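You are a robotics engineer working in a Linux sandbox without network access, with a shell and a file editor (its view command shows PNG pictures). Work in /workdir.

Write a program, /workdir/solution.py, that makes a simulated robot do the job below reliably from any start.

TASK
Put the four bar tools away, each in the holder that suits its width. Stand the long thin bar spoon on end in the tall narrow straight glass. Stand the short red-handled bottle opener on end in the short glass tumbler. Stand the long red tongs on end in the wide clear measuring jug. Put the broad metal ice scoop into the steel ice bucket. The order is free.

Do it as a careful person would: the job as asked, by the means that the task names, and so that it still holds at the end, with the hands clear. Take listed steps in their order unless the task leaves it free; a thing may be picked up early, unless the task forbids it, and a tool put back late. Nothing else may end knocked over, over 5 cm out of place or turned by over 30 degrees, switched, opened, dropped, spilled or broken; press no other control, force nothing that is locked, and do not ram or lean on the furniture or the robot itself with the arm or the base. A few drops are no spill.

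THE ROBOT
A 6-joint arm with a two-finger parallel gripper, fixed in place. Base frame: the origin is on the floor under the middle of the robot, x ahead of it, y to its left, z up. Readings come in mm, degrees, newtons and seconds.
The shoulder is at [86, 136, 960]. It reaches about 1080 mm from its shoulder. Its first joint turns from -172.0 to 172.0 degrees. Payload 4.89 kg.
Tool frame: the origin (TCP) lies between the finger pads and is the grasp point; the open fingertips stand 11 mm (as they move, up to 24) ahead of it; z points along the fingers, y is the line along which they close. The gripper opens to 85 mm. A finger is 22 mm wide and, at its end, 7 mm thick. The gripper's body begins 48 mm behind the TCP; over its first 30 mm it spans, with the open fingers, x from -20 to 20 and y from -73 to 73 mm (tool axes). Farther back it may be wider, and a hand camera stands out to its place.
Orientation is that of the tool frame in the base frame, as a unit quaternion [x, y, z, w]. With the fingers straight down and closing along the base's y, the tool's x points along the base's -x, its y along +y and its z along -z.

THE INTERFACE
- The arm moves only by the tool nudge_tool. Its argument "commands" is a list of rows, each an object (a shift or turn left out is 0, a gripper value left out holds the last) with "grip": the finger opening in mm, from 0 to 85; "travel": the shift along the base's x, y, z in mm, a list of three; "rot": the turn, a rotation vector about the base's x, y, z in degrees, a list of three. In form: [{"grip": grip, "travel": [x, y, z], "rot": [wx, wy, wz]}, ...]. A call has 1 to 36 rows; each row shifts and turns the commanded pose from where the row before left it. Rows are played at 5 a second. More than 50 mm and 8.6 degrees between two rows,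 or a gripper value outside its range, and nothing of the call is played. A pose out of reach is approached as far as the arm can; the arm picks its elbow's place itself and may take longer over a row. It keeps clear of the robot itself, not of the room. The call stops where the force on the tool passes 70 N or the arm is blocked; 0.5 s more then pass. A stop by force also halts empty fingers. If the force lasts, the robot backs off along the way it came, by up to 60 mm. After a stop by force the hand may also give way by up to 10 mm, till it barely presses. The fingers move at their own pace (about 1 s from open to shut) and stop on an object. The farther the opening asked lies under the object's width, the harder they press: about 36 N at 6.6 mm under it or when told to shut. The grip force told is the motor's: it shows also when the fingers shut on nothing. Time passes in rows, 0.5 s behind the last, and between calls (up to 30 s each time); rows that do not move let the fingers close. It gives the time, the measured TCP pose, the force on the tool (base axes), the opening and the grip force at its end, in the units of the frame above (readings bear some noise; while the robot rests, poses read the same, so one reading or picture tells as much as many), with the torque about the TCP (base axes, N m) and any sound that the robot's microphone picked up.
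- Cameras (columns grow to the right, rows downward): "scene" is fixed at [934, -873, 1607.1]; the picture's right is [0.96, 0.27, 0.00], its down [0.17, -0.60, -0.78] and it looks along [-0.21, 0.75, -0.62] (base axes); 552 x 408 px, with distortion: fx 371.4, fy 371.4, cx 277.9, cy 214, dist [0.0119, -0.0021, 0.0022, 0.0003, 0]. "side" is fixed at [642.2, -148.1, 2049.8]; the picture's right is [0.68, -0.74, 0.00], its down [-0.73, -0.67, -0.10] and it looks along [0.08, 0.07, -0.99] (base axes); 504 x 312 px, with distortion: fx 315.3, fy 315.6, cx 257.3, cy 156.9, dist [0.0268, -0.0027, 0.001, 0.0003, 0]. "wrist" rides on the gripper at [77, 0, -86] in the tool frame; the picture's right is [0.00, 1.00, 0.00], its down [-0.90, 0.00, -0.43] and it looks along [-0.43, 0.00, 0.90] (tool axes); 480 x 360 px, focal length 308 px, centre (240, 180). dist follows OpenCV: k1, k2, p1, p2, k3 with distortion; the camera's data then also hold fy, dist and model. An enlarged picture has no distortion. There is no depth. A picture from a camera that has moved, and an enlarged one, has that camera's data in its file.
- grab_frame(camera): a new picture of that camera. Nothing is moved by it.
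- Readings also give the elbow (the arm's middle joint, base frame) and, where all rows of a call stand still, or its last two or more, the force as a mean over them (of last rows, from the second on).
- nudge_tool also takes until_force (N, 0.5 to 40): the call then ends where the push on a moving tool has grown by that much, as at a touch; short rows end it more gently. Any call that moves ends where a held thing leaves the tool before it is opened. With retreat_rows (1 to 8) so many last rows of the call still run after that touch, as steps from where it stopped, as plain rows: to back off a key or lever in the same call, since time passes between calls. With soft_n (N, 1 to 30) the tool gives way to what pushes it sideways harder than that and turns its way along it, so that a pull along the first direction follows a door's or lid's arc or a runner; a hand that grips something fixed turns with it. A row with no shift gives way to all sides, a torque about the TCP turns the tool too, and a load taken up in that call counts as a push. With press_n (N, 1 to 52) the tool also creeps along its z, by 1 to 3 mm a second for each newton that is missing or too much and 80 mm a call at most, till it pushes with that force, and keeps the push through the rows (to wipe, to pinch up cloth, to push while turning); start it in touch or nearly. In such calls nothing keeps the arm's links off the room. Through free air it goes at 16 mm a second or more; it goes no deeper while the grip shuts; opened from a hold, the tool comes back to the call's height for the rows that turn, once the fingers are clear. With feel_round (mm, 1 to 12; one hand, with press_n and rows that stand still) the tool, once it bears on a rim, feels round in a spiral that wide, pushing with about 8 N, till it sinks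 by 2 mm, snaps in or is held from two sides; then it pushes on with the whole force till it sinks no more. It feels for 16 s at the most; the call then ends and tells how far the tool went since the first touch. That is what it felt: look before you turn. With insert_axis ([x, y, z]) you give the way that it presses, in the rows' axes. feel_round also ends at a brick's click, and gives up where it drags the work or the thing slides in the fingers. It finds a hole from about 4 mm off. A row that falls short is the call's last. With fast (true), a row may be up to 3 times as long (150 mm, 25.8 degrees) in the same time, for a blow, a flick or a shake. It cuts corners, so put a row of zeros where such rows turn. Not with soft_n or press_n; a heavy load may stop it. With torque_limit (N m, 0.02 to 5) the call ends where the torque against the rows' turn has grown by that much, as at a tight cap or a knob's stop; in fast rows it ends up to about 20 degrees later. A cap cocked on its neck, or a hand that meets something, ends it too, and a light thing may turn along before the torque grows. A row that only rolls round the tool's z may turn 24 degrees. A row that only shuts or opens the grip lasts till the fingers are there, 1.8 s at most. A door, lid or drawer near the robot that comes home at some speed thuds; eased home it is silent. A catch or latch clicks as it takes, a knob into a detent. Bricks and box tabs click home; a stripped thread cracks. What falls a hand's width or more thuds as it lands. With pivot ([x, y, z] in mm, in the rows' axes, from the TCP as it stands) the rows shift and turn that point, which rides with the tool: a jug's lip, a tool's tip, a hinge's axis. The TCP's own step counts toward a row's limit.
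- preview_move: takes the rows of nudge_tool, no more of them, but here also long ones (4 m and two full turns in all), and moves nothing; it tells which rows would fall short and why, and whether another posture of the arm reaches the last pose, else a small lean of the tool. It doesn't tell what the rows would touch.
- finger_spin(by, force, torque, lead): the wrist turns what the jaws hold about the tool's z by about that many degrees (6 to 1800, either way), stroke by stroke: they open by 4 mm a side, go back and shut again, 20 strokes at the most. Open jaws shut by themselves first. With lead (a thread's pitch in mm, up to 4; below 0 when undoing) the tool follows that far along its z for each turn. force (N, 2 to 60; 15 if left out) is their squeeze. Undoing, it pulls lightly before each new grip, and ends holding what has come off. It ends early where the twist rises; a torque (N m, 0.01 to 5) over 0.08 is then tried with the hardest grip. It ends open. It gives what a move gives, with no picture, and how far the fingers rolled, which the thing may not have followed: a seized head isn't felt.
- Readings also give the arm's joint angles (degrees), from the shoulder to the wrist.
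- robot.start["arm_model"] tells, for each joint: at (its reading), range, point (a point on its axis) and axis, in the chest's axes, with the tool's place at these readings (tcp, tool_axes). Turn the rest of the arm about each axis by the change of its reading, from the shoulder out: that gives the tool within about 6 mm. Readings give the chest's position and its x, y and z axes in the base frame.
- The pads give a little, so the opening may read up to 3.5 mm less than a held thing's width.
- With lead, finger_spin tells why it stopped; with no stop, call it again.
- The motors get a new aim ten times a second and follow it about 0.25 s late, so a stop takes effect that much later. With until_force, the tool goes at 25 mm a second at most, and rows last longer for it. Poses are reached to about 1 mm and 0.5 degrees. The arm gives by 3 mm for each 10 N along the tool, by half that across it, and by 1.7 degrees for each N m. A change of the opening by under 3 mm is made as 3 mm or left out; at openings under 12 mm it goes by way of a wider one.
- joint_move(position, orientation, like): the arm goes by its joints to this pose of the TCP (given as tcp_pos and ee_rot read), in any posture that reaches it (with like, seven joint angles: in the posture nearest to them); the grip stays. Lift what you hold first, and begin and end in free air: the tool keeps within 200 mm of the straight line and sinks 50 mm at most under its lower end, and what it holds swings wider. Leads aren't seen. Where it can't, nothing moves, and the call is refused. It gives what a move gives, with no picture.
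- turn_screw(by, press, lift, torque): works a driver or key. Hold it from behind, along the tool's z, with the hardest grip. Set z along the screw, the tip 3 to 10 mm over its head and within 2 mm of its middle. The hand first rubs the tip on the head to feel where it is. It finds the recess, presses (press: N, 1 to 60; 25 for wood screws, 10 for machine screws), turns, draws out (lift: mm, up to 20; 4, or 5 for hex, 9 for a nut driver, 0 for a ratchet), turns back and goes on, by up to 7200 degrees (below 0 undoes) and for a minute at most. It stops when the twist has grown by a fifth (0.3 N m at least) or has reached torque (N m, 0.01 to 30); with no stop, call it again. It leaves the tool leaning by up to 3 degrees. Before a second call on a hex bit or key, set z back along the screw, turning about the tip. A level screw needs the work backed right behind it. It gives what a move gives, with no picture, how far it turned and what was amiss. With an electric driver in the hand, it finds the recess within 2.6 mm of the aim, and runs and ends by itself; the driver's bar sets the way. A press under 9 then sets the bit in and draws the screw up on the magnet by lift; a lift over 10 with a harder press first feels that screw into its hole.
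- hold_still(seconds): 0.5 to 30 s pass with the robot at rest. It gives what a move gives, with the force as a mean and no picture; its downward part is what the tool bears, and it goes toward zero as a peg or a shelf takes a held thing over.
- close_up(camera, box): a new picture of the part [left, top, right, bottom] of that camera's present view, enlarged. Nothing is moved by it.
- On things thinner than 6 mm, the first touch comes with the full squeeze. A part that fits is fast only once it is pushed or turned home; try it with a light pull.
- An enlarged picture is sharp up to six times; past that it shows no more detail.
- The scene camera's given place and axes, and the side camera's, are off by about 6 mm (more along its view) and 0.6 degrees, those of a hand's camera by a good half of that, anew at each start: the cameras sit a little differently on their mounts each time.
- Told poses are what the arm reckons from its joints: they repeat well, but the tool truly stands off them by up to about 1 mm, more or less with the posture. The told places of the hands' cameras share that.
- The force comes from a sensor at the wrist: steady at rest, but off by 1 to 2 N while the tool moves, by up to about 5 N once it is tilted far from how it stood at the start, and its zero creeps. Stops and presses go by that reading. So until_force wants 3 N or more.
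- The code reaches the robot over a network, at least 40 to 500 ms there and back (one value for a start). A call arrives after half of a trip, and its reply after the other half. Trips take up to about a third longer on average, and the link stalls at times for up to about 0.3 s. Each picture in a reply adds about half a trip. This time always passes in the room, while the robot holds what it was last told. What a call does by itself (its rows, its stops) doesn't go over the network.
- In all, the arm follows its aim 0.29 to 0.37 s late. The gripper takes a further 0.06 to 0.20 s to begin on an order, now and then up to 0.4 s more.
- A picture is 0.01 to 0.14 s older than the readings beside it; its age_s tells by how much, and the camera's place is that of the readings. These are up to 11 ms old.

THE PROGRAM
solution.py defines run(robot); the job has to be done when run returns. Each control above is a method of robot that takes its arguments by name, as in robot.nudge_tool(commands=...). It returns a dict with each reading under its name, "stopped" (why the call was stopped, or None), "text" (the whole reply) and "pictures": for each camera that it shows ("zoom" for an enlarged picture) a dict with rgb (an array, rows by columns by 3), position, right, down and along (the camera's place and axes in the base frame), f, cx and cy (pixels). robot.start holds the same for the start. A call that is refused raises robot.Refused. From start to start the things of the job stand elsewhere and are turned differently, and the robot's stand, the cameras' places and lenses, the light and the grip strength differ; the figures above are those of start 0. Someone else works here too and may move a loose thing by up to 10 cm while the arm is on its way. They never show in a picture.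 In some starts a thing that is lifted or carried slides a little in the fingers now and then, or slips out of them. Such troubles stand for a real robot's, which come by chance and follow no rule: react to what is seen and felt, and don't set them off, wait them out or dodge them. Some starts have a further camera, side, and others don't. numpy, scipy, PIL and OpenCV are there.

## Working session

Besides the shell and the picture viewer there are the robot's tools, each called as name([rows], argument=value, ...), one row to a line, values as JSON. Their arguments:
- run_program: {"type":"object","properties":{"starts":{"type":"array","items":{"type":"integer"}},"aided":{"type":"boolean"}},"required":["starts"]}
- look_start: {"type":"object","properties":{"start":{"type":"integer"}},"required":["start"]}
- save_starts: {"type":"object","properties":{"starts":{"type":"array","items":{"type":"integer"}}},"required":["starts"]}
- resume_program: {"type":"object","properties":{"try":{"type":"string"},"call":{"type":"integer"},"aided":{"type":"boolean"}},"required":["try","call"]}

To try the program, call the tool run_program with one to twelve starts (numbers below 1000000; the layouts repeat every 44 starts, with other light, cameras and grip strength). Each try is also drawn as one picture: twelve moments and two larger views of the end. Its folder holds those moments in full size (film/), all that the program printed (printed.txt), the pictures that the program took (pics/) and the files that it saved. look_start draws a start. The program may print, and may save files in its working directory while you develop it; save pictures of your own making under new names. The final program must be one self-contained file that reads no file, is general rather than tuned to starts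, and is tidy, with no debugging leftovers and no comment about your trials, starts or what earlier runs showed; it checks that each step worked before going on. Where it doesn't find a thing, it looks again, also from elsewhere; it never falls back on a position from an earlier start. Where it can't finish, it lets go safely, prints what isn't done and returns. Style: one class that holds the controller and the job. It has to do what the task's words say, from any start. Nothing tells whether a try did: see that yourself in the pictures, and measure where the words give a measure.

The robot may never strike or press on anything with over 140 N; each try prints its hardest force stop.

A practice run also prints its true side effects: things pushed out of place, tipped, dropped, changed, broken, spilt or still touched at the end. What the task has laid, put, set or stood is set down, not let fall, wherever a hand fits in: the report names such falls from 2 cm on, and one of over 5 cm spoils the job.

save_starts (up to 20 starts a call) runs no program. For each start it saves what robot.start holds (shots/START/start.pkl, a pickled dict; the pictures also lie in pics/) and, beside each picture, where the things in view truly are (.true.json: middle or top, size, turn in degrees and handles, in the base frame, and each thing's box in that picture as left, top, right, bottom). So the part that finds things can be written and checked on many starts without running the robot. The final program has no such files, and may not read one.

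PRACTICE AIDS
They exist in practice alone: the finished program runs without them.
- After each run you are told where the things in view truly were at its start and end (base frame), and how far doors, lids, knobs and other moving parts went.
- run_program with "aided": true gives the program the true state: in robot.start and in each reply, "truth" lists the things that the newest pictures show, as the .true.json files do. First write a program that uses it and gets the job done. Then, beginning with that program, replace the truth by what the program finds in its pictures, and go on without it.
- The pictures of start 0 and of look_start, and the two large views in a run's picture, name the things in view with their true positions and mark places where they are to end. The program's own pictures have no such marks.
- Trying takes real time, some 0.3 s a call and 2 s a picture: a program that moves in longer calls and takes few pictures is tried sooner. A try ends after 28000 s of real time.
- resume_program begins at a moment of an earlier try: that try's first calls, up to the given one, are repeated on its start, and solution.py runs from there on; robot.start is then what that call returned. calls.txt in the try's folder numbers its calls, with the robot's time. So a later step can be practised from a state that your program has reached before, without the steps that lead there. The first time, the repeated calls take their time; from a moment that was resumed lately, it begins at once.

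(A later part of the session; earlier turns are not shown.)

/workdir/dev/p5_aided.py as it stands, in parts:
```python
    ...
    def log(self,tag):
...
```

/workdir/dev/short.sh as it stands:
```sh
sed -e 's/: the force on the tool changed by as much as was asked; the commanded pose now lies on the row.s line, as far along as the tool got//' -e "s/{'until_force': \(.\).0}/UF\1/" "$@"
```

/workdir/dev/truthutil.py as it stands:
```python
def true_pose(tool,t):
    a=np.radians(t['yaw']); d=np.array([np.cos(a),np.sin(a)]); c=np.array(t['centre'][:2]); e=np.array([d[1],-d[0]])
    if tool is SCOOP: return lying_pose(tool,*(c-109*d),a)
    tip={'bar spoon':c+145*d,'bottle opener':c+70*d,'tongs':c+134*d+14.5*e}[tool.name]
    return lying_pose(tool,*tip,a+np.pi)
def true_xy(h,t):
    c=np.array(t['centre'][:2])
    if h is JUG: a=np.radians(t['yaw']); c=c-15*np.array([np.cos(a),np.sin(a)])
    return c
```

View /workdir/runs/006_start0/film.png

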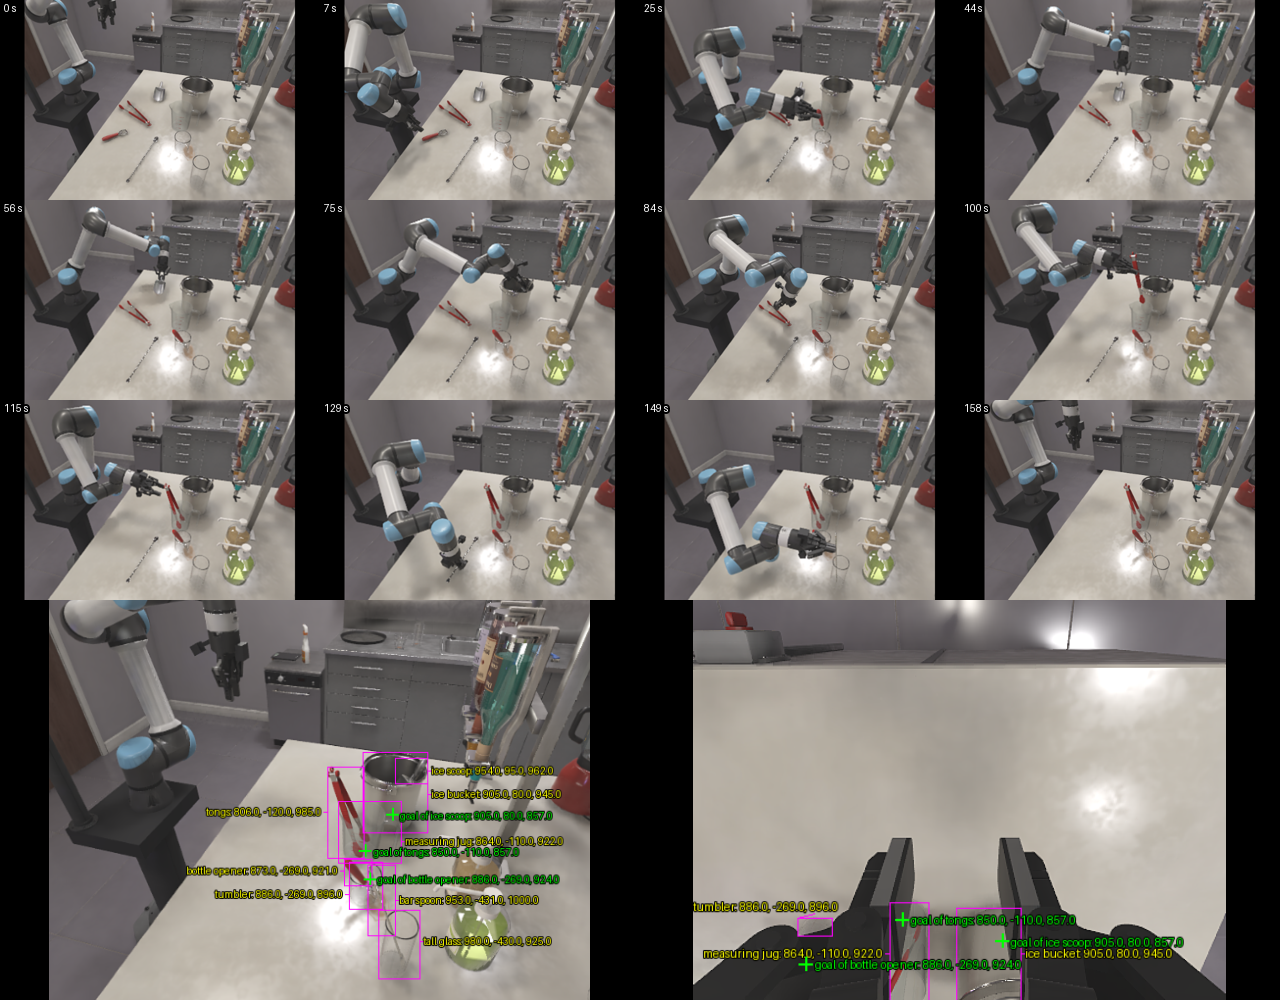

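View /workdir/view/a.png

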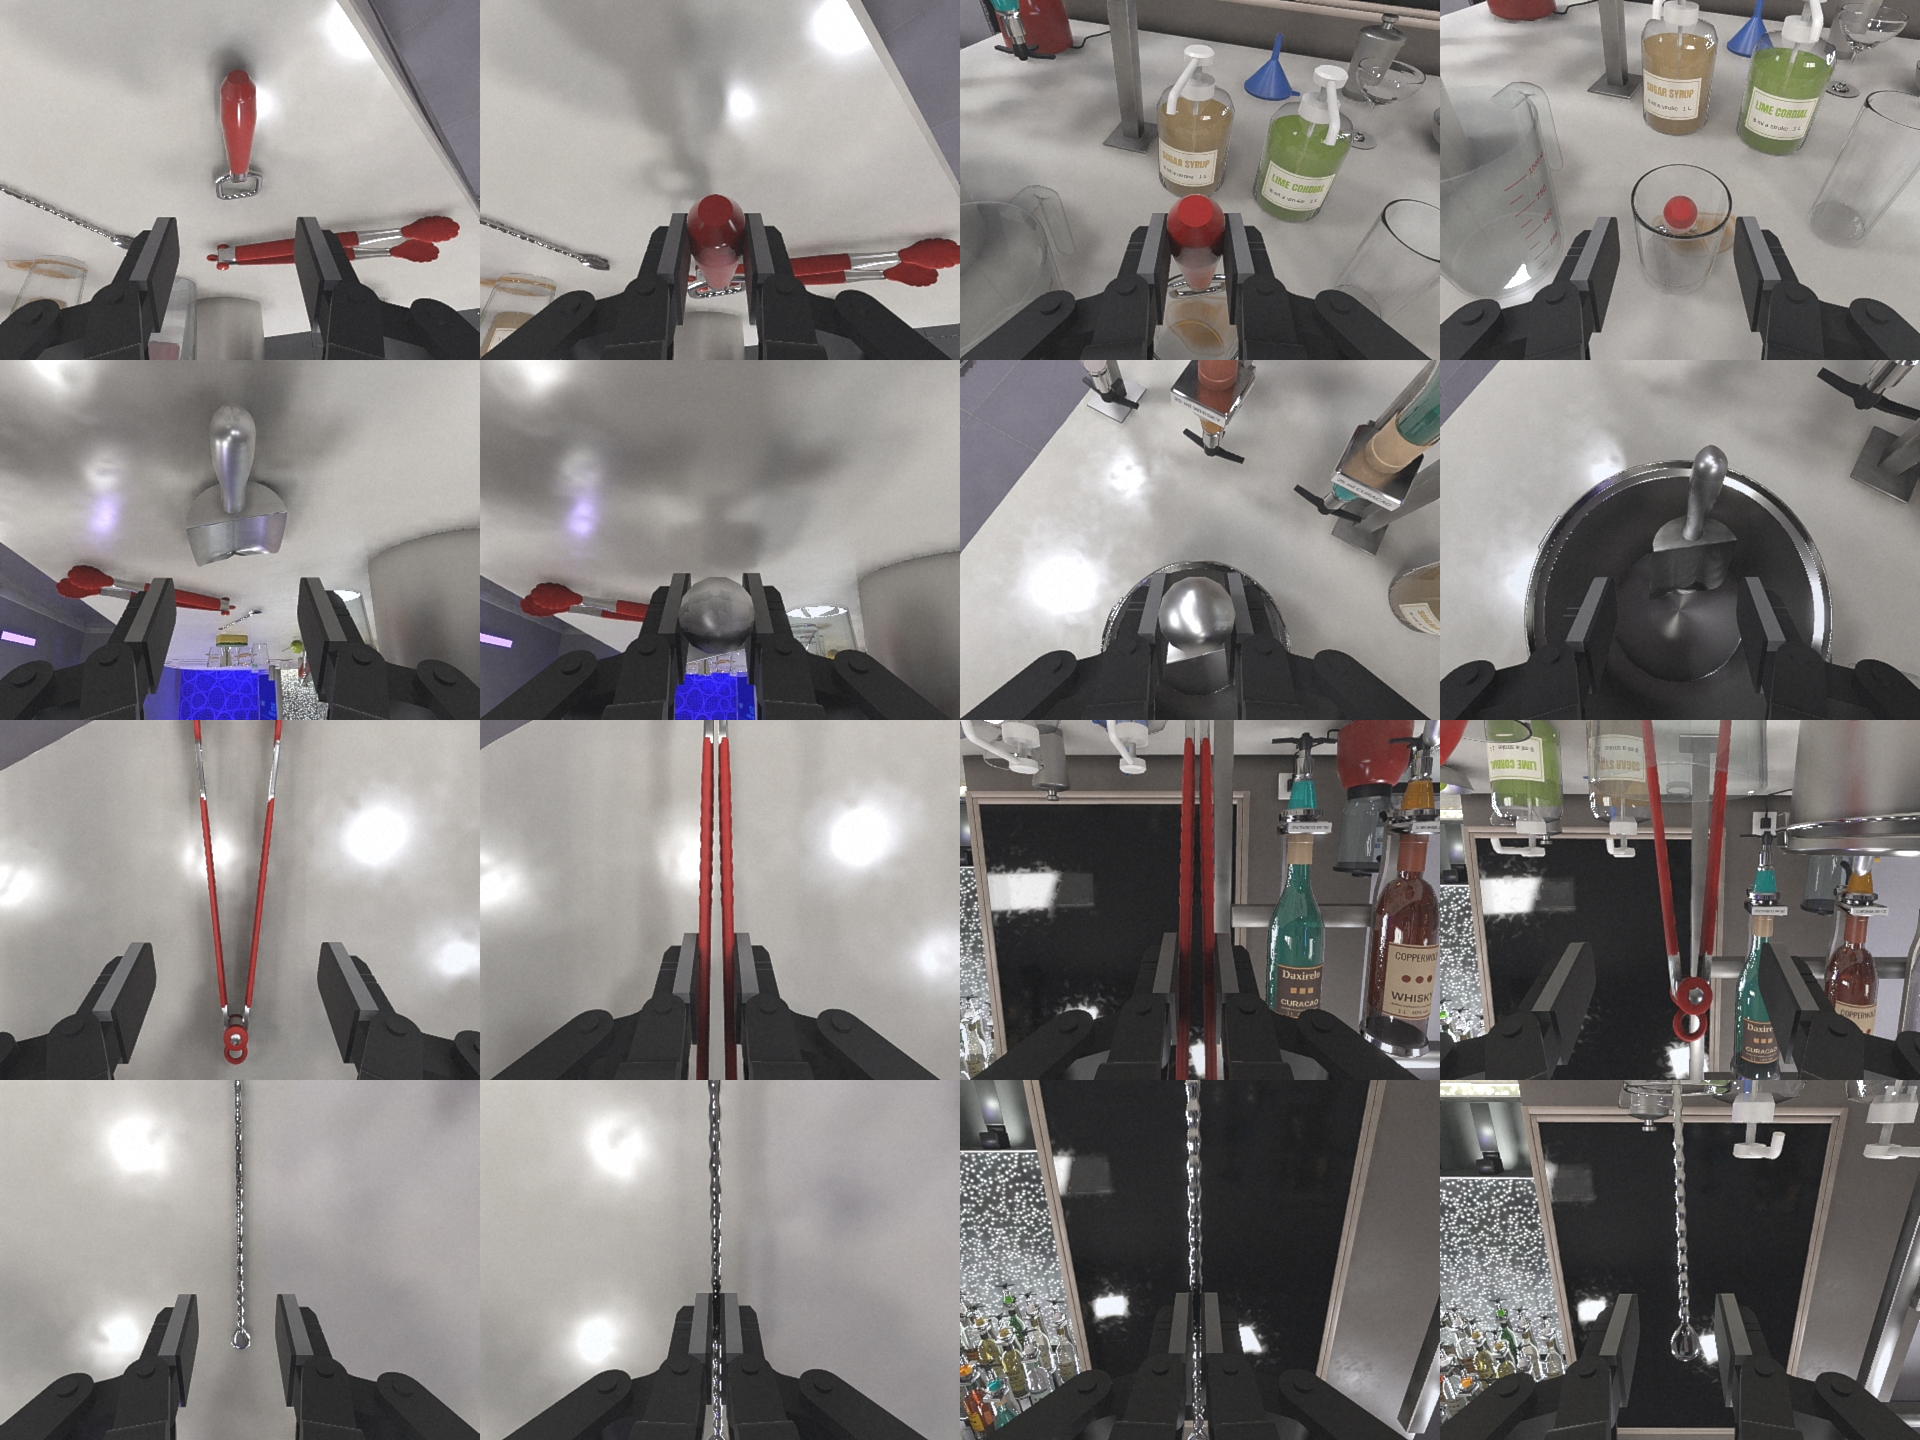

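```bash
cd /workdir/dev; cat > logfile.py <<'E'
_log=open('log.txt','w')
import builtins
def print(*a): builtins.print(*a,file=_log,flush=True)
E
cat p0_head.py logfile.py truthutil.py p2_plan.py p3_move.py p5_aided.py > ../solution.py
```

```text
(no output)
```

run_program(starts=[1,2,3,4,6,7,9,11,12,13], aided=true)

```text
start 1: the program ran to its end; ended at 195 s after 110 calls; force stops 0; side effects: none; picture: runs/007_start1/film.png
truly, at the start (base frame, mm): bar spoon middle [472.0, -359.0, 854.0], turned 93.0 degrees; tall glass middle [752.0, -441.0, 925.0], turned 127.0 degrees; bottle opener middle [665.0, -249.0, 862.0], turned -129.0 degrees; tumbler middle [889.0, -319.0, 896.0], turned -29.0 degrees; tongs middle [597.0, 40.0, 865.0], turned 53.0 degrees; measuring jug middle [957.0, -93.0, 922.0], turned 104.0 degrees; ice scoop middle [578.0, 289.0, 871.0], turned -74.0 degrees; ice bucket middle [906.0, 343.0, 945.0], turned -126.0 degrees
truly, at the end (base frame, mm): bar spoon middle [752.0, -467.0, 1000.0], turned 89.0 degrees; tall glass middle [752.0, -441.0, 925.0], turned 127.0 degrees; bottle opener middle [892.0, -327.0, 923.0], turned 103.0 degrees; tumbler middle [889.0, -319.0, 896.0], turned -29.0 degrees; tongs middle [933.0, -138.0, 991.0], turned 15.0 degrees; measuring jug middle [957.0, -93.0, 922.0], turned 104.0 degrees; ice scoop middle [892.0, 308.0, 952.0], turned -120.0 degrees; ice bucket middle [906.0, 342.0, 945.0], turned -126.0 degrees
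truly, parts that move: sugar syrup pump slides from 0 (shut) to 18 (open) mm: -0 at the start, -0 to -0 on the way, -0 at the end; lime cordial pump slides from 0 (shut) to 18 (open) mm: -0 at the start, -0 to -0 on the way, -0 at the end; bar power switch turns from 0 (shut) to 90 (open) degrees: 90 at the start, 90 to 90 on the way, 90 at the end; gantry curacao push bar slides from 0 (shut) to 12 (open) mm: -0 at the start, -0 to -0 on the way, -0 at the end; ice bucket handle turns from 93 (shut) to -93 (open) degrees: 93 at the start, 93 to 93 on the way, 93 at the end; gantry gin push bar slides from 0 (shut) to 12 (open) mm: -0 at the start, -0 to -0 on the way, -0 at the end; gantry whisky push bar slides from 0 (shut) to 12 (open) mm: -0 at the start, -0 to -0 on the way, -0 at the end

start 2: the program ran to its end; ended at 214 s after 138 calls; force stops 0; side effects: none; picture: runs/007_start2/film.png
truly, at the start (base frame, mm): bar spoon middle [574.0, -350.0, 854.0], turned -144.0 degrees; tall glass middle [823.0, -313.0, 925.0], turned 90.0 degrees; bottle opener middle [551.0, -35.0, 862.0], turned -35.0 degrees; tumbler middle [922.0, -319.0, 896.0], turned -177.0 degrees; tongs middle [429.0, 265.0, 865.0], turned -60.0 degrees; measuring jug middle [807.0, -50.0, 922.0], turned 138.0 degrees; ice scoop middle [602.0, 324.0, 871.0], turned -85.0 degrees; ice bucket middle [783.0, 393.0, 945.0], turned -1.0 degrees
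truly, at the end (base frame, mm): bar spoon middle [797.0, -313.0, 1000.0], turned -4.0 degrees; tall glass middle [823.0, -313.0, 925.0], turned 90.0 degrees; bottle opener middle [914.0, -329.0, 921.0], turned 60.0 degrees; tumbler middle [922.0, -319.0, 896.0], turned -177.0 degrees; tongs middle [803.0, -102.0, 988.0], turned 90.0 degrees; measuring jug middle [807.0, -51.0, 922.0], turned 138.0 degrees; ice scoop middle [818.0, 430.0, 962.0], turned 49.0 degrees; ice bucket middle [783.0, 393.0, 945.0], turned -1.0 degrees
truly, parts that move: ice bucket handle turns from 93 (shut) to -93 (open) degrees: 93 at the start, 93 to 93 on the way, 93 at the end; lime cordial pump slides from 0 (shut) to 18 (open) mm: -0 at the start, -0 to -0 on the way, -0 at the end; sugar syrup pump slides from 0 (shut) to 18 (open) mm: -0 at the start, -0 to -0 on the way, -0 at the end; gantry curacao push bar slides from 0 (shut) to 12 (open) mm: -0 at the start, -0 to -0 on the way, -0 at the end; gantry gin push bar slides from 0 (shut) to 12 (open) mm: -0 at the start, -0 to -0 on the way, -0 at the end; gantry whisky push bar slides from 0 (shut) to 12 (open) mm: -0 at the start, -0 to -0 on the way, -0 at the end

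start 3: the program ran to its end; ended at 196 s after 122 calls; force stops 0; side effects: none; picture: runs/007_start3/film.png
truly, at the start (base frame, mm): bar spoon middle [543.0, -410.0, 854.0], turned 26.0 degrees; tall glass middle [800.0, -407.0, 925.0], turned 148.0 degrees; bottle opener middle [457.0, -77.0, 862.0], turned -12.0 degrees; tumbler middle [972.0, -202.0, 896.0], turned 179.0 degrees; tongs middle [658.0, -143.0, 865.0], turned -92.0 degrees; measuring jug middle [925.0, -43.0, 922.0], turned -54.0 degrees; ice scoop middle [554.0, 252.0, 871.0], turned -80.0 degrees; ice bucket middle [928.0, 246.0, 945.0], turned -49.0 degrees
truly, at the end (base frame, mm): bar spoon middle [803.0, -433.0, 999.0], turned 95.0 degrees; tall glass middle [800.0, -407.0, 925.0], turned 148.0 degrees; bottle opener middle [980.0, -201.0, 923.0], turned 179.0 degrees; tumbler middle [972.0, -202.0, 896.0], turned 179.0 degrees; tongs middle [892.0, -63.0, 984.0], turned 32.0 degrees; measuring jug middle [925.0, -42.0, 922.0], turned -54.0 degrees; ice scoop middle [910.0, 214.0, 952.0], turned -124.0 degrees; ice bucket middle [928.0, 246.0, 945.0], turned -49.0 degrees
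truly, parts that move: bar power switch turns from 0 (shut) to 90 (open) degrees: 90 at the start, 90 to 90 on the way, 90 at the end; sugar syrup pump slides from 0 (shut) to 18 (open) mm: -0 at the start, -0 to 3.1 on the way, -0 at the end; lime cordial pump slides from 0 (shut) to 18 (open) mm: -0 at the start, -0 to -0 on the way, -0 at the end; gantry curacao push bar slides from 0 (shut) to 12 (open) mm: -0 at the start, -0 to -0 on the way, -0 at the end; gantry whisky push bar slides from 0 (shut) to 12 (open) mm: -0 at the start, -0 to -0 on the way, -0 at the end; ice bucket handle turns from 93 (shut) to -93 (open) degrees: 93 at the start, 93 to 93 on the way, 93 at the end; gantry gin push bar slides from 0 (shut) to 12 (open) mm: -0 at the start, -0 to -0 on the way, -0 at the end

start 4: the program ran to its end; ended at 178 s after 107 calls; force stops 0; side effects: none; picture: runs/007_start4/film.png
truly, at the start (base frame, mm): bar spoon middle [416.0, -278.0, 854.0], turned 98.0 degrees; tall glass middle [916.0, -288.0, 925.0], turned 54.0 degrees; bottle opener middle [565.0, -252.0, 862.0], turned -155.0 degrees; tumbler middle [615.0, -407.0, 896.0], turned 78.0 degrees; tongs middle [618.0, 17.0, 865.0], turned 44.0 degrees; measuring jug middle [934.0, -27.0, 922.0], turned -118.0 degrees; ice scoop middle [554.0, 265.0, 871.0], turned -173.0 degrees; ice bucket middle [920.0, 396.0, 945.0], turned 79.0 degrees
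truly, at the end (base frame, mm): bar spoon middle [892.0, -277.0, 999.0], turned -24.0 degrees; tall glass middle [916.0, -288.0, 925.0], turned 54.0 degrees; bottle opener middle [611.0, -414.0, 923.0], turned 54.0 degrees; tumbler middle [615.0, -407.0, 896.0], turned 78.0 degrees; tongs middle [918.0, -50.0, 987.0], turned 30.0 degrees; measuring jug middle [934.0, -27.0, 922.0], turned -118.0 degrees; ice scoop middle [900.0, 365.0, 952.0], turned -122.0 degrees; ice bucket middle [920.0, 395.0, 945.0], turned 79.0 degrees
truly, parts that move: sugar syrup pump slides from 0 (shut) to 18 (open) mm: -0 at the start, -0 to -0 on the way, -0 at the end; lime cordial pump slides from 0 (shut) to 18 (open) mm: -0 at the start, -0 to -0 on the way, -0 at the end; ice bucket handle turns from 93 (shut) to -93 (open) degrees: 93 at the start, 93 to 93 on the way, 93 at the end; gantry gin push bar slides from 0 (shut) to 12 (open) mm: -0 at the start, -0 to -0 on the way, -0 at the end; gantry curacao push bar slides from 0 (shut) to 12 (open) mm: -0 at the start, -0 to -0 on the way, -0 at the end; gantry whisky push bar slides from 0 (shut) to 12 (open) mm: -0 at the start, -0 to -0 on the way, -0 at the end; bar power switch turns from 0 (shut) to 90 (open) degrees: 90 at the start, 90 to 90 on the way, 90 at the end

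start 6: the program ran to its end; ended at 211 s after 107 calls; force stops 0; side effects: none; picture: runs/007_start6/film.png
truly, at the start (base frame, mm): bar spoon middle [419.0, -795.0, 854.0], turned 1.0 degrees; tall glass middle [592.0, -598.0, 925.0], turned -105.0 degrees; bottle opener middle [601.0, -471.0, 862.0], turned 44.0 degrees; tumbler middle [450.0, -685.0, 896.0], turned 12.0 degrees; tongs middle [529.0, -300.0, 865.0], turned 15.0 degrees; measuring jug middle [855.0, -377.0, 922.0], turned -18.0 degrees; ice scoop middle [399.0, -89.0, 871.0], turned -139.0 degrees; ice bucket middle [911.0, -21.0, 945.0], turned -51.0 degrees
truly, at the end (base frame, mm): bar spoon middle [578.0, -620.0, 1000.0], turned 58.0 degrees; tall glass middle [592.0, -598.0, 925.0], turned -105.0 degrees; bottle opener middle [468.0, -695.0, 931.0], turned 159.0 degrees; tumbler middle [450.0, -685.0, 896.0], turned 12.0 degrees; tongs middle [830.0, -333.0, 986.0], turned -89.0 degrees; measuring jug middle [855.0, -377.0, 922.0], turned -18.0 degrees; ice scoop middle [882.0, -29.0, 949.0], turned -175.0 degrees; ice bucket middle [910.0, -21.0, 945.0], turned -51.0 degrees
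truly, parts that move: bar power switch turns from 0 (shut) to 90 (open) degrees: 90 at the start, 90 to 90 on the way, 90 at the end; ice bucket handle turns from 93 (shut) to -93 (open) degrees: 93 at the start, 93 to 93 on the way, 93 at the end; gantry gin push bar slides from 0 (shut) to 12 (open) mm: -0 at the start, -0 to -0 on the way, -0 at the end; gantry whisky push bar slides from 0 (shut) to 12 (open) mm: -0 at the start, -0 to -0 on the way, -0 at the end; gantry curacao push bar slides from 0 (shut) to 12 (open) mm: -0 at the start, -0 to -0 on the way, -0 at the end; sugar syrup pump slides from 0 (shut) to 18 (open) mm: -0 at the start, -0 to -0 on the way, -0 at the end; lime cordial pump slides from 0 (shut) to 18 (open) mm: -0 at the start, -0 to -0 on the way, -0 at the end

start 7: the program ran to its end; ended at 186 s after 108 calls; force stops 0; side effects: none; picture: runs/007_start7/film.png
truly, at the start (base frame, mm): bar spoon middle [532.0, -462.0, 854.0], turned 0.0 degrees; tall glass middle [966.0, -377.0, 925.0], turned -114.0 degrees; bottle opener middle [531.0, -317.0, 862.0], turned -66.0 degrees; tumbler middle [716.0, -364.0, 896.0], turned -92.0 degrees; tongs middle [523.0, -134.0, 863.0], turned -20.0 degrees; measuring jug middle [902.0, -181.0, 922.0], turned -55.0 degrees; ice scoop middle [563.0, 230.0, 871.0], turned -36.0 degrees; ice bucket middle [931.0, 240.0, 945.0], turned 121.0 degrees
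truly, at the end (base frame, mm): bar spoon middle [940.0, -376.0, 1000.0], turned -1.0 degrees; tall glass middle [966.0, -377.0, 925.0], turned -114.0 degrees; bottle opener middle [706.0, -383.0, 931.0], turned 65.0 degrees; tumbler middle [716.0, -364.0, 896.0], turned -92.0 degrees; tongs middle [904.0, -213.0, 989.0], turned 122.0 degrees; measuring jug middle [902.0, -181.0, 922.0], turned -55.0 degrees; ice scoop middle [908.0, 214.0, 951.0], turned -135.0 degrees; ice bucket middle [931.0, 240.0, 945.0], turned 121.0 degrees
truly, parts that move: bar power switch turns from 0 (shut) to 90 (open) degrees: 90 at the start, 90 to 90 on the way, 90 at the end; ice bucket handle turns from 93 (shut) to -93 (open) degrees: 93 at the start, 93 to 93 on the way, 93 at the end; gantry gin push bar slides from 0 (shut) to 12 (open) mm: -0 at the start, -0 to -0 on the way, -0 at the end; gantry whisky push bar slides from 0 (shut) to 12 (open) mm: -0 at the start, -0 to -0 on the way, -0 at the end; gantry curacao push bar slides from 0 (shut) to 12 (open) mm: -0 at the start, -0 to -0 on the way, -0 at the end; sugar syrup pump slides from 0 (shut) to 18 (open) mm: -0 at the start, -0 to -0 on the way, -0 at the end; lime cordial pump slides from 0 (shut) to 18 (open) mm: -0 at the start, -0 to -0 on the way, -0 at the end

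start 9: the program ran to its end; ended at 170 s after 93 calls; force stops 0; side effects: none; picture: runs/007_start9/film.png
truly, at the start (base frame, mm): bar spoon middle [759.0, -423.0, 854.0], turned 142.0 degrees; tall glass middle [982.0, -396.0, 925.0], turned -107.0 degrees; bottle opener middle [580.0, -169.0, 862.0], turned 10.0 degrees; tumbler middle [859.0, -175.0, 896.0], turned -77.0 degrees; tongs middle [476.0, 26.0, 865.0], turned 64.0 degrees; measuring jug middle [890.0, 32.0, 922.0], turned -102.0 degrees; ice scoop middle [490.0, 281.0, 871.0], turned -55.0 degrees; ice bucket middle [906.0, 295.0, 945.0], turned -148.0 degrees
truly, at the end (base frame, mm): bar spoon middle [986.0, -422.0, 1000.0], turned 106.0 degrees; tall glass middle [982.0, -396.0, 925.0], turned -107.0 degrees; bottle opener middle [862.0, -183.0, 923.0], turned 100.0 degrees; tumbler middle [859.0, -175.0, 896.0], turned -77.0 degrees; tongs middle [856.0, 67.0, 987.0], turned -39.0 degrees; measuring jug middle [890.0, 32.0, 922.0], turned -102.0 degrees; ice scoop middle [930.0, 338.0, 963.0], turned 64.0 degrees; ice bucket middle [906.0, 295.0, 945.0], turned -148.0 degrees
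truly, parts that move: bar power switch turns from 0 (shut) to 90 (open) degrees: 90 at the start, 90 to 90 on the way, 90 at the end; sugar syrup pump slides from 0 (shut) to 18 (open) mm: -0 at the start, -0 to -0 on the way, -0 at the end; lime cordial pump slides from 0 (shut) to 18 (open) mm: -0 at the start, -0 to -0 on the way, -0 at the end; gantry curacao push bar slides from 0 (shut) to 12 (open) mm: -0 at the start, -0 to -0 on the way, -0 at the end; gantry whisky push bar slides from 0 (shut) to 12 (open) mm: -0 at the start, -0 to -0 on the way, -0 at the end; ice bucket handle turns from 93 (shut) to -93 (open) degrees: 93 at the start, 93 to 93 on the way, 93 at the end; gantry gin push bar slides from 0 (shut) to 12 (open) mm: -0 at the start, -0 to -0 on the way, -0 at the end

start 11: the program ran to its end; ended at 195 s after 93 calls; force stops 0; side effects: none; picture: runs/007_start11/film.png
truly, at the start (base frame, mm): bar spoon middle [560.0, -328.0, 854.0], turned -9.0 degrees; tall glass middle [746.0, -235.0, 925.0], turned -140.0 degrees; bottle opener middle [725.0, -99.0, 862.0], turned 131.0 degrees; tumbler middle [929.0, -213.0, 896.0], turned 133.0 degrees; tongs middle [453.0, -111.0, 865.0], turned 84.0 degrees; measuring jug middle [938.0, 38.0, 922.0], turned -49.0 degrees; ice scoop middle [514.0, 170.0, 871.0], turned -29.0 degrees; ice bucket middle [829.0, 439.0, 945.0], turned -7.0 degrees
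truly, at the end (base frame, mm): bar spoon middle [747.0, -261.0, 1000.0], turned 102.0 degrees; tall glass middle [746.0, -235.0, 925.0], turned -140.0 degrees; bottle opener middle [937.0, -215.0, 923.0], turned 155.0 degrees; tumbler middle [929.0, -213.0, 896.0], turned 133.0 degrees; tongs middle [889.0, 71.0, 986.0], turned -42.0 degrees; measuring jug middle [938.0, 38.0, 922.0], turned -49.0 degrees; ice scoop middle [864.0, 477.0, 962.0], turned 50.0 degrees; ice bucket middle [829.0, 439.0, 945.0], turned -7.0 degrees
truly, parts that move: sugar syrup pump slides from 0 (shut) to 18 (open) mm: -0 at the start, -0 to -0 on the way, -0 at the end; lime cordial pump slides from 0 (shut) to 18 (open) mm: -0 at the start, -0 to -0 on the way, -0 at the end; gantry curacao push bar slides from 0 (shut) to 12 (open) mm: -0 at the start, -0 to -0 on the way, -0 at the end; ice bucket handle turns from 93 (shut) to -93 (open) degrees: 93 at the start, 93 to 93 on the way, 93 at the end; gantry gin push bar slides from 0 (shut) to 12 (open) mm: -0 at the start, -0 to -0 on the way, -0 at the end; gantry whisky push bar slides from 0 (shut) to 12 (open) mm: -0 at the start, -0 to -0 on the way, -0 at the end; bar power switch turns from 0 (shut) to 90 (open) degrees: 90 at the start, 90 to 90 on the way, 90 at the end

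start 12: the program ran to its end; ended at 145 s after 91 calls; force stops 0; side effects: opener was dropped, not set down; picture: runs/007_start12/film.png
truly, at the start (base frame, mm): bar spoon middle [681.0, -370.0, 854.0], turned 132.0 degrees; tall glass middle [1013.0, -422.0, 925.0], turned 94.0 degrees; bottle opener middle [529.0, -187.0, 862.0], turned 173.0 degrees; tumbler middle [959.0, -293.0, 896.0], turned -144.0 degrees; tongs middle [600.0, -38.0, 865.0], turned 141.0 degrees; measuring jug middle [846.0, -34.0, 922.0], turned -17.0 degrees; ice scoop middle [572.0, 321.0, 871.0], turned -120.0 degrees; ice bucket middle [968.0, 317.0, 945.0], turned 10.0 degrees
truly, at the end (base frame, mm): bar spoon middle [987.0, -417.0, 1000.0], turned -14.0 degrees; tall glass middle [1013.0, -422.0, 925.0], turned 94.0 degrees; bottle opener middle [997.0, -98.0, 857.0], turned 112.0 degrees; tumbler middle [959.0, -293.0, 896.0], turned -144.0 degrees; tongs middle [842.0, -70.0, 987.0], turned 119.0 degrees; measuring jug middle [846.0, -33.0, 922.0], turned -16.0 degrees; ice scoop middle [933.0, 310.0, 951.0], turned -174.0 degrees; ice bucket middle [968.0, 317.0, 945.0], turned 10.0 degrees
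truly, parts that move: bar power switch turns from 0 (shut) to 90 (open) degrees: 90 at the start, 90 to 90 on the way, 90 at the end; lime cordial pump slides from 0 (shut) to 18 (open) mm: -0 at the start, -0 to -0 on the way, -0 at the end; sugar syrup pump slides from 0 (shut) to 18 (open) mm: -0 at the start, -0 to -0 on the way, -0 at the end; gantry curacao push bar slides from 0 (shut) to 12 (open) mm: -0 at the start, -0 to -0 on the way, -0 at the end; ice bucket handle turns from 93 (shut) to -93 (open) degrees: 93 at the start, 93 to 93 on the way, 93 at the end; gantry gin push bar slides from 0 (shut) to 12 (open) mm: -0 at the start, -0 to -0 on the way, -0 at the end; gantry whisky push bar slides from 0 (shut) to 12 (open) mm: -0 at the start, -0 to -0 on the way, -0 at the end

start 13: the program ran to its end; ended at 186 s after 93 calls; force stops 0; side effects: none; picture: runs/007_start13/film.png
truly, at the start (base frame, mm): bar spoon middle [624.0, -412.0, 854.0], turned 89.0 degrees; tall glass middle [797.0, -350.0, 925.0], turned 82.0 degrees; bottle opener middle [488.0, -174.0, 862.0], turned 19.0 degrees; tumbler middle [903.0, -238.0, 896.0], turned 119.0 degrees; tongs middle [528.0, -16.0, 865.0], turned -172.0 degrees; measuring jug middle [875.0, -74.0, 922.0], turned -22.0 degrees; ice scoop middle [557.0, 374.0, 871.0], turned -136.0 degrees; ice bucket middle [838.0, 323.0, 945.0], turned 141.0 degrees
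truly, at the end (base frame, mm): bar spoon middle [770.0, -352.0, 999.0], turned 2.0 degrees; tall glass middle [797.0, -350.0, 925.0], turned 82.0 degrees; bottle opener middle [891.0, -242.0, 921.0], turned 31.0 degrees; tumbler middle [903.0, -238.0, 896.0], turned 119.0 degrees; tongs middle [820.0, -78.0, 986.0], turned 2.0 degrees; measuring jug middle [875.0, -73.0, 922.0], turned -22.0 degrees; ice scoop middle [869.0, 361.0, 962.0], turned 51.0 degrees; ice bucket middle [838.0, 323.0, 945.0], turned 141.0 degrees
truly, parts that move: bar power switch turns from 0 (shut) to 90 (open) degrees: 90 at the start, 90 to 90 on the way, 90 at the end; sugar syrup pump slides from 0 (shut) to 18 (open) mm: -0 at the start, -0 to -0 on the way, -0 at the end; lime cordial pump slides from 0 (shut) to 18 (open) mm: -0 at the start, -0 to -0 on the way, -0 at the end; gantry curacao push bar slides from 0 (shut) to 12 (open) mm: -0 at the start, -0 to -0 on the way, -0 at the end; gantry whisky push bar slides from 0 (shut) to 12 (open) mm: -0 at the start, -0 to -0 on the way, -0 at the end; gantry gin push bar slides from 0 (shut) to 12 (open) mm: -0 at the start, -0 to -0 on the way, -0 at the end; ice bucket handle turns from 93 (shut) to -93 (open) degrees: 93 at the start, 93 to 93 on the way, 93 at the end
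```

```bash
cd /workdir/runs; cat > /workdir/dev/ev.py <<'E'
import sys,re,glob,numpy as np
for f in sys.argv[1:]:
    L=open(f+'/log.txt').read().splitlines(); prev=None; tool=None
    for i,l in enumerate(L):
        if l.startswith('=='): tool=l; prev=None
        if 'SETBACK' in l or 'LOST' in l: print(f,tool,l[:150])
        m=re.search(r'g([\d.]+) .*\| c \[(.*?)\] h \[(.*?)\] tilt (.*)',l)
        if m and ' 2r ' not in l:
            v=np.array((m[2]+' '+m[3]).split(),float)
            if prev is not None and np.abs(v-prev).max()>2.5: print(f,tool[:30],tool[-1],l[:12],'g',m[1],prev,'->',v)
            prev=v
        if 'MOVED' in l and 'look' not in l or ('MOVED' in l and '==' not in ''.join(L[max(0,i-1):i])) :
            for mm in re.findall(r'MOVED (.*?) \[(.*?)\] to',l):
                if tool is None or mm[0] not in tool: print(f,l[:50],'MOVED',mm)
E
python3 /workdir/dev/ev.py 007_start*; sh /workdir/dev/short.sh 007_start12/log.txt | head -18 | cut -c1-220; sh /workdir/dev/short.sh 007_start3/log.txt | head -16 | cut -c1-220
```

```text
007_start1 == ice scoop u 197.99999999999 L 53.6 6r  p[6 g 0.0 [20. 40. -4. 85. 42.  0.] -> [ 20.  39. -63.  85.  42. -59.]
007_start1 == ice scoop u 197.99999999999 L 61.9 36r  p[ g 0.0 [ 20.  39. -63.  85.  42. -59.] -> [-201.  277.  144. -207.  220.  175.]
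007_start1 == ice scoop u 197.99999999999 L 62.8 1r  p[  g 0.0 [-201.  277.  144. -207.  220.  175.] -> [-212.  262.  155. -216.  204.  185.]
007_start1 == ice scoop u 197.99999999999994 a 29.999999999999993 L LOST [-0.13, -0.17, -0.2]
007_start11 == bar spoon u 185.00000000000 L 183.2 16r {' g 0.0 [145.  -1.   0. 188.  -0.   0.] -> [139.  -1.  -7. 182.  -0. -17.]
007_start12 == bottle opener u 124.0 a 30. U 20.0 17r  p[ g 6.4 [170.  14.   1. 202.  11.  -0.] -> [170.  15.  -1. 201.  12.  -3.]
007_start12 == bottle opener u 124.0 a 30.000000000000004 U LOST 0.1, -0.37, 0.27]
007_start12 == bar spoon u 210.0 a 10.000000000000002 U SETBACK no clear way to take the bottle opener and stand it in the tumbler
007_start12 == bar spoon u 210.0 a 10.000000000000002 U SETBACK no clear way to take the bottle opener and stand it in the tumbler
007_start2 == ice scoop u 185.0 a 39.9999 L 51.7 6r  p[6 g 0.0 [134. -29.  -3. 199. -33.   0.] -> [134. -29. -64. 199. -33. -60.]
007_start2 == ice scoop u 185.0 a 39.9999 L 59.6 34r  p[ g 0.0 [134. -29. -64. 199. -33. -60.] -> [-224.  133.  150. -230.   98.  205.]
007_start2 == ice scoop u 185.0 a 39.99999999999999 L LOST 0.19, -0.09, -0.01]
007_start2 == tongs u 195.00000000000003  L 82.7 24r  p[ g 13.5 [133.   2.  -1. 167.  11.  -1.] -> [136.   1. -13. 170.  11.  -9.]
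007_start2 == tongs u 195.00000000000003  L 89.8 31r {'u g 13.5 [136.   1. -13. 169.  11.  -9.] -> [131.   1. -15. 164.  12. -11.]
007_start2 == bar spoon u 184.99999999999 U 111.3 6r  p[ g 0.0 [145.   0.   1. 188.  -0.   0.] -> [146.  -0. -50. 189.  -1. -51.]
007_start2 == bar spoon u 184.99999999999 U 115.8 17r  p g 0.0 [146.  -0. -50. 189.  -1. -51.] -> [-134.  -37.  270. -140.  -12.  236.]
007_start2 == bar spoon u 184.99999999999991 a 19.999999999999996 U LOST 4, -0.01, 0.24]
007_start2 == bar spoon u 185.0 a 19.9999 U 177.4 17r  p g 0.0 [145.  -1.   1. 188.  -1.  -0.] -> [  53.   25. -129.   92.   32. -147.]
007_start2 == bar spoon u 185.0 a 19.999999999999996 U LOST  -64.2]
007_start3 == bottle opener u 123.9999999 U 19.5 6r  p[4 g 21.6 [ 70.   0.   1. 102.   1.  -0.] -> [65. -0. -2. 97.  1. -2.]
007_start3 == bottle opener u 123.9999999 U 26.8 31r  p[ g 20.5 [65. -0. -2. 97.  1. -2.] -> [56. -1. -5. 88. -0. -3.]
007_start3 33.6 2r  p[ 981. -217. 1047.] F[0.1, -5.8, 2.1] g4 MOVED ('sugar syrup pump', '-4.  4.  2.')
007_start3 33.6 2r  p[ 981. -217. 1047.] F[0.1, -5.8, 2.1] g4 MOVED ('sugar syrup jar', '-4.  1.  0.')
007_start3 == tongs u 194.99999999999997  L 96.4 6r  p[6 g 13.7 [134.   2.  -1. 168.  12.  -1.] -> [136.   2.  -7. 170.  12.  -4.]
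007_start3 == bar spoon u 184.99999999999 L 137.8 16r  p g 0.0 [145.   0.   0. 188.  -1.   0.] -> [ 120. -101. -190.  158. -109. -207.]
007_start3 == bar spoon u 184.99999999999994 a 19.999999999999996 L LOST 8, 116.6, 95.9, -94.3]
007_start3 == bar spoon u 185.0 a 19.9999 L 156.5 16r  p g 0.0 [145.   0.   0. 188.  -0.   0.] -> [  50.  -90. -215.   84.  -98. -239.]
007_start3 == bar spoon u 185.0 a 19.999999999999996 L LOST , -97.8]
007_start4 == ice scoop u 197.99999999999 L 52.7 6r  p[4 g 0.0 [ 62.  63.  -4. 127.  73.   0.] -> [ 62.  63. -64. 127.  72. -60.]
007_start4 == ice scoop u 197.99999999999 L 58.2 22r  p[ g 0.0 [ 62.  63. -64. 127.  72. -60.] -> [-164.  178.  335. -156.  225.  381.]
007_start4 == ice scoop u 197.99999999999994 a 39.999999999999986 L LOST : [0.09, 0.12, 0.03]
007_start6 == bottle opener u 116.0 a -0. U 28.5 21r  p[ g 22.7 [ 70.  -0.   1. 102.  -0.  -0.] -> [ 70.  -2.  -2. 102.  -1.  -1.]
007_start6 == ice scoop u 198.0 a 47.9999 U 64.7 6r  p[  g 21.9 [109.  -2.  -4. 174.   0.  -1.] -> [110.  -3. -10. 174.  -1.  -2.]
007_start6 == tongs u 195.0 a 29.99999999 L 118.8 16r  p g 13.5 [134.   1.  -1. 167.  12.  -1.] -> [133.   1.  -5. 165.  12.  -3.]
007_start6 == bar spoon u 185.00000000000 L 162.1 17r  p g 0.0 [145.  -1.   0. 189.   0.  -1.] -> [ 123. -101. -208.  163. -113. -220.]
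007_start6 == bar spoon u 185.0000000000001 a 10.000000000000002 L LOST  99.1, -100.5]
007_start7 == bottle opener u 123.9999999 L 17.1 6r  p[  g 18.0 [ 70.  -0.   1. 101.   0.  -0.] -> [ 77.   1. -50. 109.   2. -55.]
007_start7 == bottle opener u 123.9999999 L 18.1 21r  p[ g 0.0 [ 77.   1. -50. 109.   2. -55.] -> [ 71.  13. -60. 101.   5. -60.]
007_start7 == bottle opener u 123.99999999999994 a 29.999999999999996 L LOST , 163.8, 102.9, 22.9]
007_start7 == ice scoop u 197.99999999999 L 48.5 36r  p[ g 21.6 [109.  -2.  -5. 175.  -1.  -1.] -> [109.  -3.  -8. 173.  -1.  -1.]
007_start7 == ice scoop u 197.99999999999 L 51.2 10r  p[ g 21.6 [109.  -3.  -8. 173.  -1.  -1.] -> [112.  -3. -13. 177.  -1.  -4.]
007_start7 == ice scoop u 197.99999999999 L 59.8 36r {'u g 21.6 [112.  -3. -13. 177.  -1.  -4.] -> [113.  -3.  -6. 179.  -1.  -2.]
007_start7 == tongs u 195.0 a 10.0 L L 87.5 6r  p[  g 14.1 [134.   2.  -3. 168.  12.  -4.] -> [134.   2.  -7. 167.  13.  -6.]
007_start7 == tongs u 195.0 a 10.0 L L 93.5 24r  p[ g 14.1 [134.   2.  -7. 167.  13.  -6.] -> [136.   1. -11. 169.  12.  -9.]
007_start7 == bottle opener u 123.9999999 L 170.0 23r  p g 23.1 [ 70.  -0.   0. 101.  -0.   0.] -> [ 70.  -1.  -3. 102.   0.  -2.]
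007_start7 == bottle opener u 123.9999999 L 177.6 17r {' g 22.9 [ 70.  -1.  -4. 101.   0.  -2.] -> [67.  0. -5. 98. -0. -2.]
0.0 look p[ 466.   87. 1266.] F[0.0, 0.0, 0.0] g85.1 
1.9 2r  p[ 466.   87. 1266.] F[0.1, 0.1, 0.1] g48.3 
5.6 13r  p[ 599. -196.  971.] F[-0.3, 2.0, 0.3] g48.3 
5.6 look p[ 599. -196.  971.] F[-0.3, 2.0, 0.3] g48.3 
== bottle opener u 124.0 a 30.000000000000004 U
8.0 6r  p[ 584. -194.  884.] F[0.0, 2.2, 0.6] g48.3  MOVED bottle opener [100.  -4.   0.] to [629.0, -191.0, 862.0] yaw 173.0->175.0 tilt 5
10.4 13r UF4 p[ 584. -193.  878.] F[0.3, 1.4, 1.8] g48.3 stopped in row 9 MOVED bottle opener [1. 6. 1.] to [630.0, -185.0, 863.0] yaw 175.0->176.0 tilt 36
touch 1.9683455613072738
11.4 1r  p[ 582. -194.  883.] F[-0.3, 1.8, -0.5] g48.3  MOVED bottle opener [-1. -5. -2.] to [629.0, -190.0, 861.0] yaw 176.0->175.0 tilt 18
13.6 3r  p[ 582. -194.  882.] F[-0.3, 1.8, -0.6] g6.4  | c [170.  14.   0.] h [202.  11.   0.] tilt 18
15.5 6r  p[ 582. -194.  943.] F[0.3, 1.9, -0.9] g6.4  | c [170.  14.   1.] h [202.  11.  -0.] tilt 18
20.0 17r  p[ 911. -293. 1082.] F[-2.4, -2.4, -1.9] g6.4  | c [170.  15.  -1.] h [201.  12.  -3.] tilt 100
LOST 0.1, -0.37, 0.27]
grip_width: 6.4
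gripper_force: 26.9
joint angles: [-36.7, 45.1, 0.0, 75.9, 190.3, 54.9, -12.2]
elbow: [304.8, -173.9, 1260.1]
joints allow a turn about the tool's z of: [180.0, -160.0]
0.0 look p[ 418. -222. 1270.] F[0.0, 0.0, 0.0] g85.3 
1.8 2r  p[ 419. -222. 1270.] F[0.2, -0.1, -0.1] g48.2 
8.6 29r  p[405. -65. 973.] F[0.1, -0.3, -0.3] g48.2 
8.6 look p[405. -65. 973.] F[0.1, -0.3, -0.3] g48.2 
== bottle opener u 123.99999999999994 a -0.0 U
11.2 7r  p[404. -66. 882.] F[0.0, -0.6, -0.3] g48.2 
14.6 14r UF4 p[404. -66. 872.] F[0.3, -0.2, 0.9] g48.2 stopped in row 14
touch -1.992442380337252
15.6 1r  p[404. -66. 877.] F[0.0, -0.1, -1.0] g48.2 
17.5 3r  p[404. -66. 877.] F[0.1, -0.4, -0.8] g22.3  | c [70.  0.  1.] h [102.   1.  -0.] tilt 1
19.5 6r  p[404. -66. 936.] F[0.1, -0.2, -1.9] g21.6  | c [65. -0. -2.] h [97.  1. -2.] tilt 2
26.8 31r  p[ 981. -216. 1091.] F[0.0, -4.4, -0.4] g20.5  | c [56. -1. -5.] h [88. -0. -3.] tilt 83
26.8 look p[ 981. -216. 1091.] F[0.0, -4.4, -0.4] g20.5  | c [56. -1. -5.] h [87. -0. -4.] tilt 83
30.1 19r UF4 p[ 981. -217. 1051.] F[-1.2, -6.0, 1.5] g20.5 stopped in row 11 | c [56. -0. -5.] h [88.  0. -4.] tilt 84
31.8 36r UF3 p[ 981. -216. 1048.] F[0.9, -5.3, 3.2] g20.5 stopped in row 6 | c [56. -0. -5.] h [87.  0. -4.] tilt 83
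floor 58.55317403898698
```

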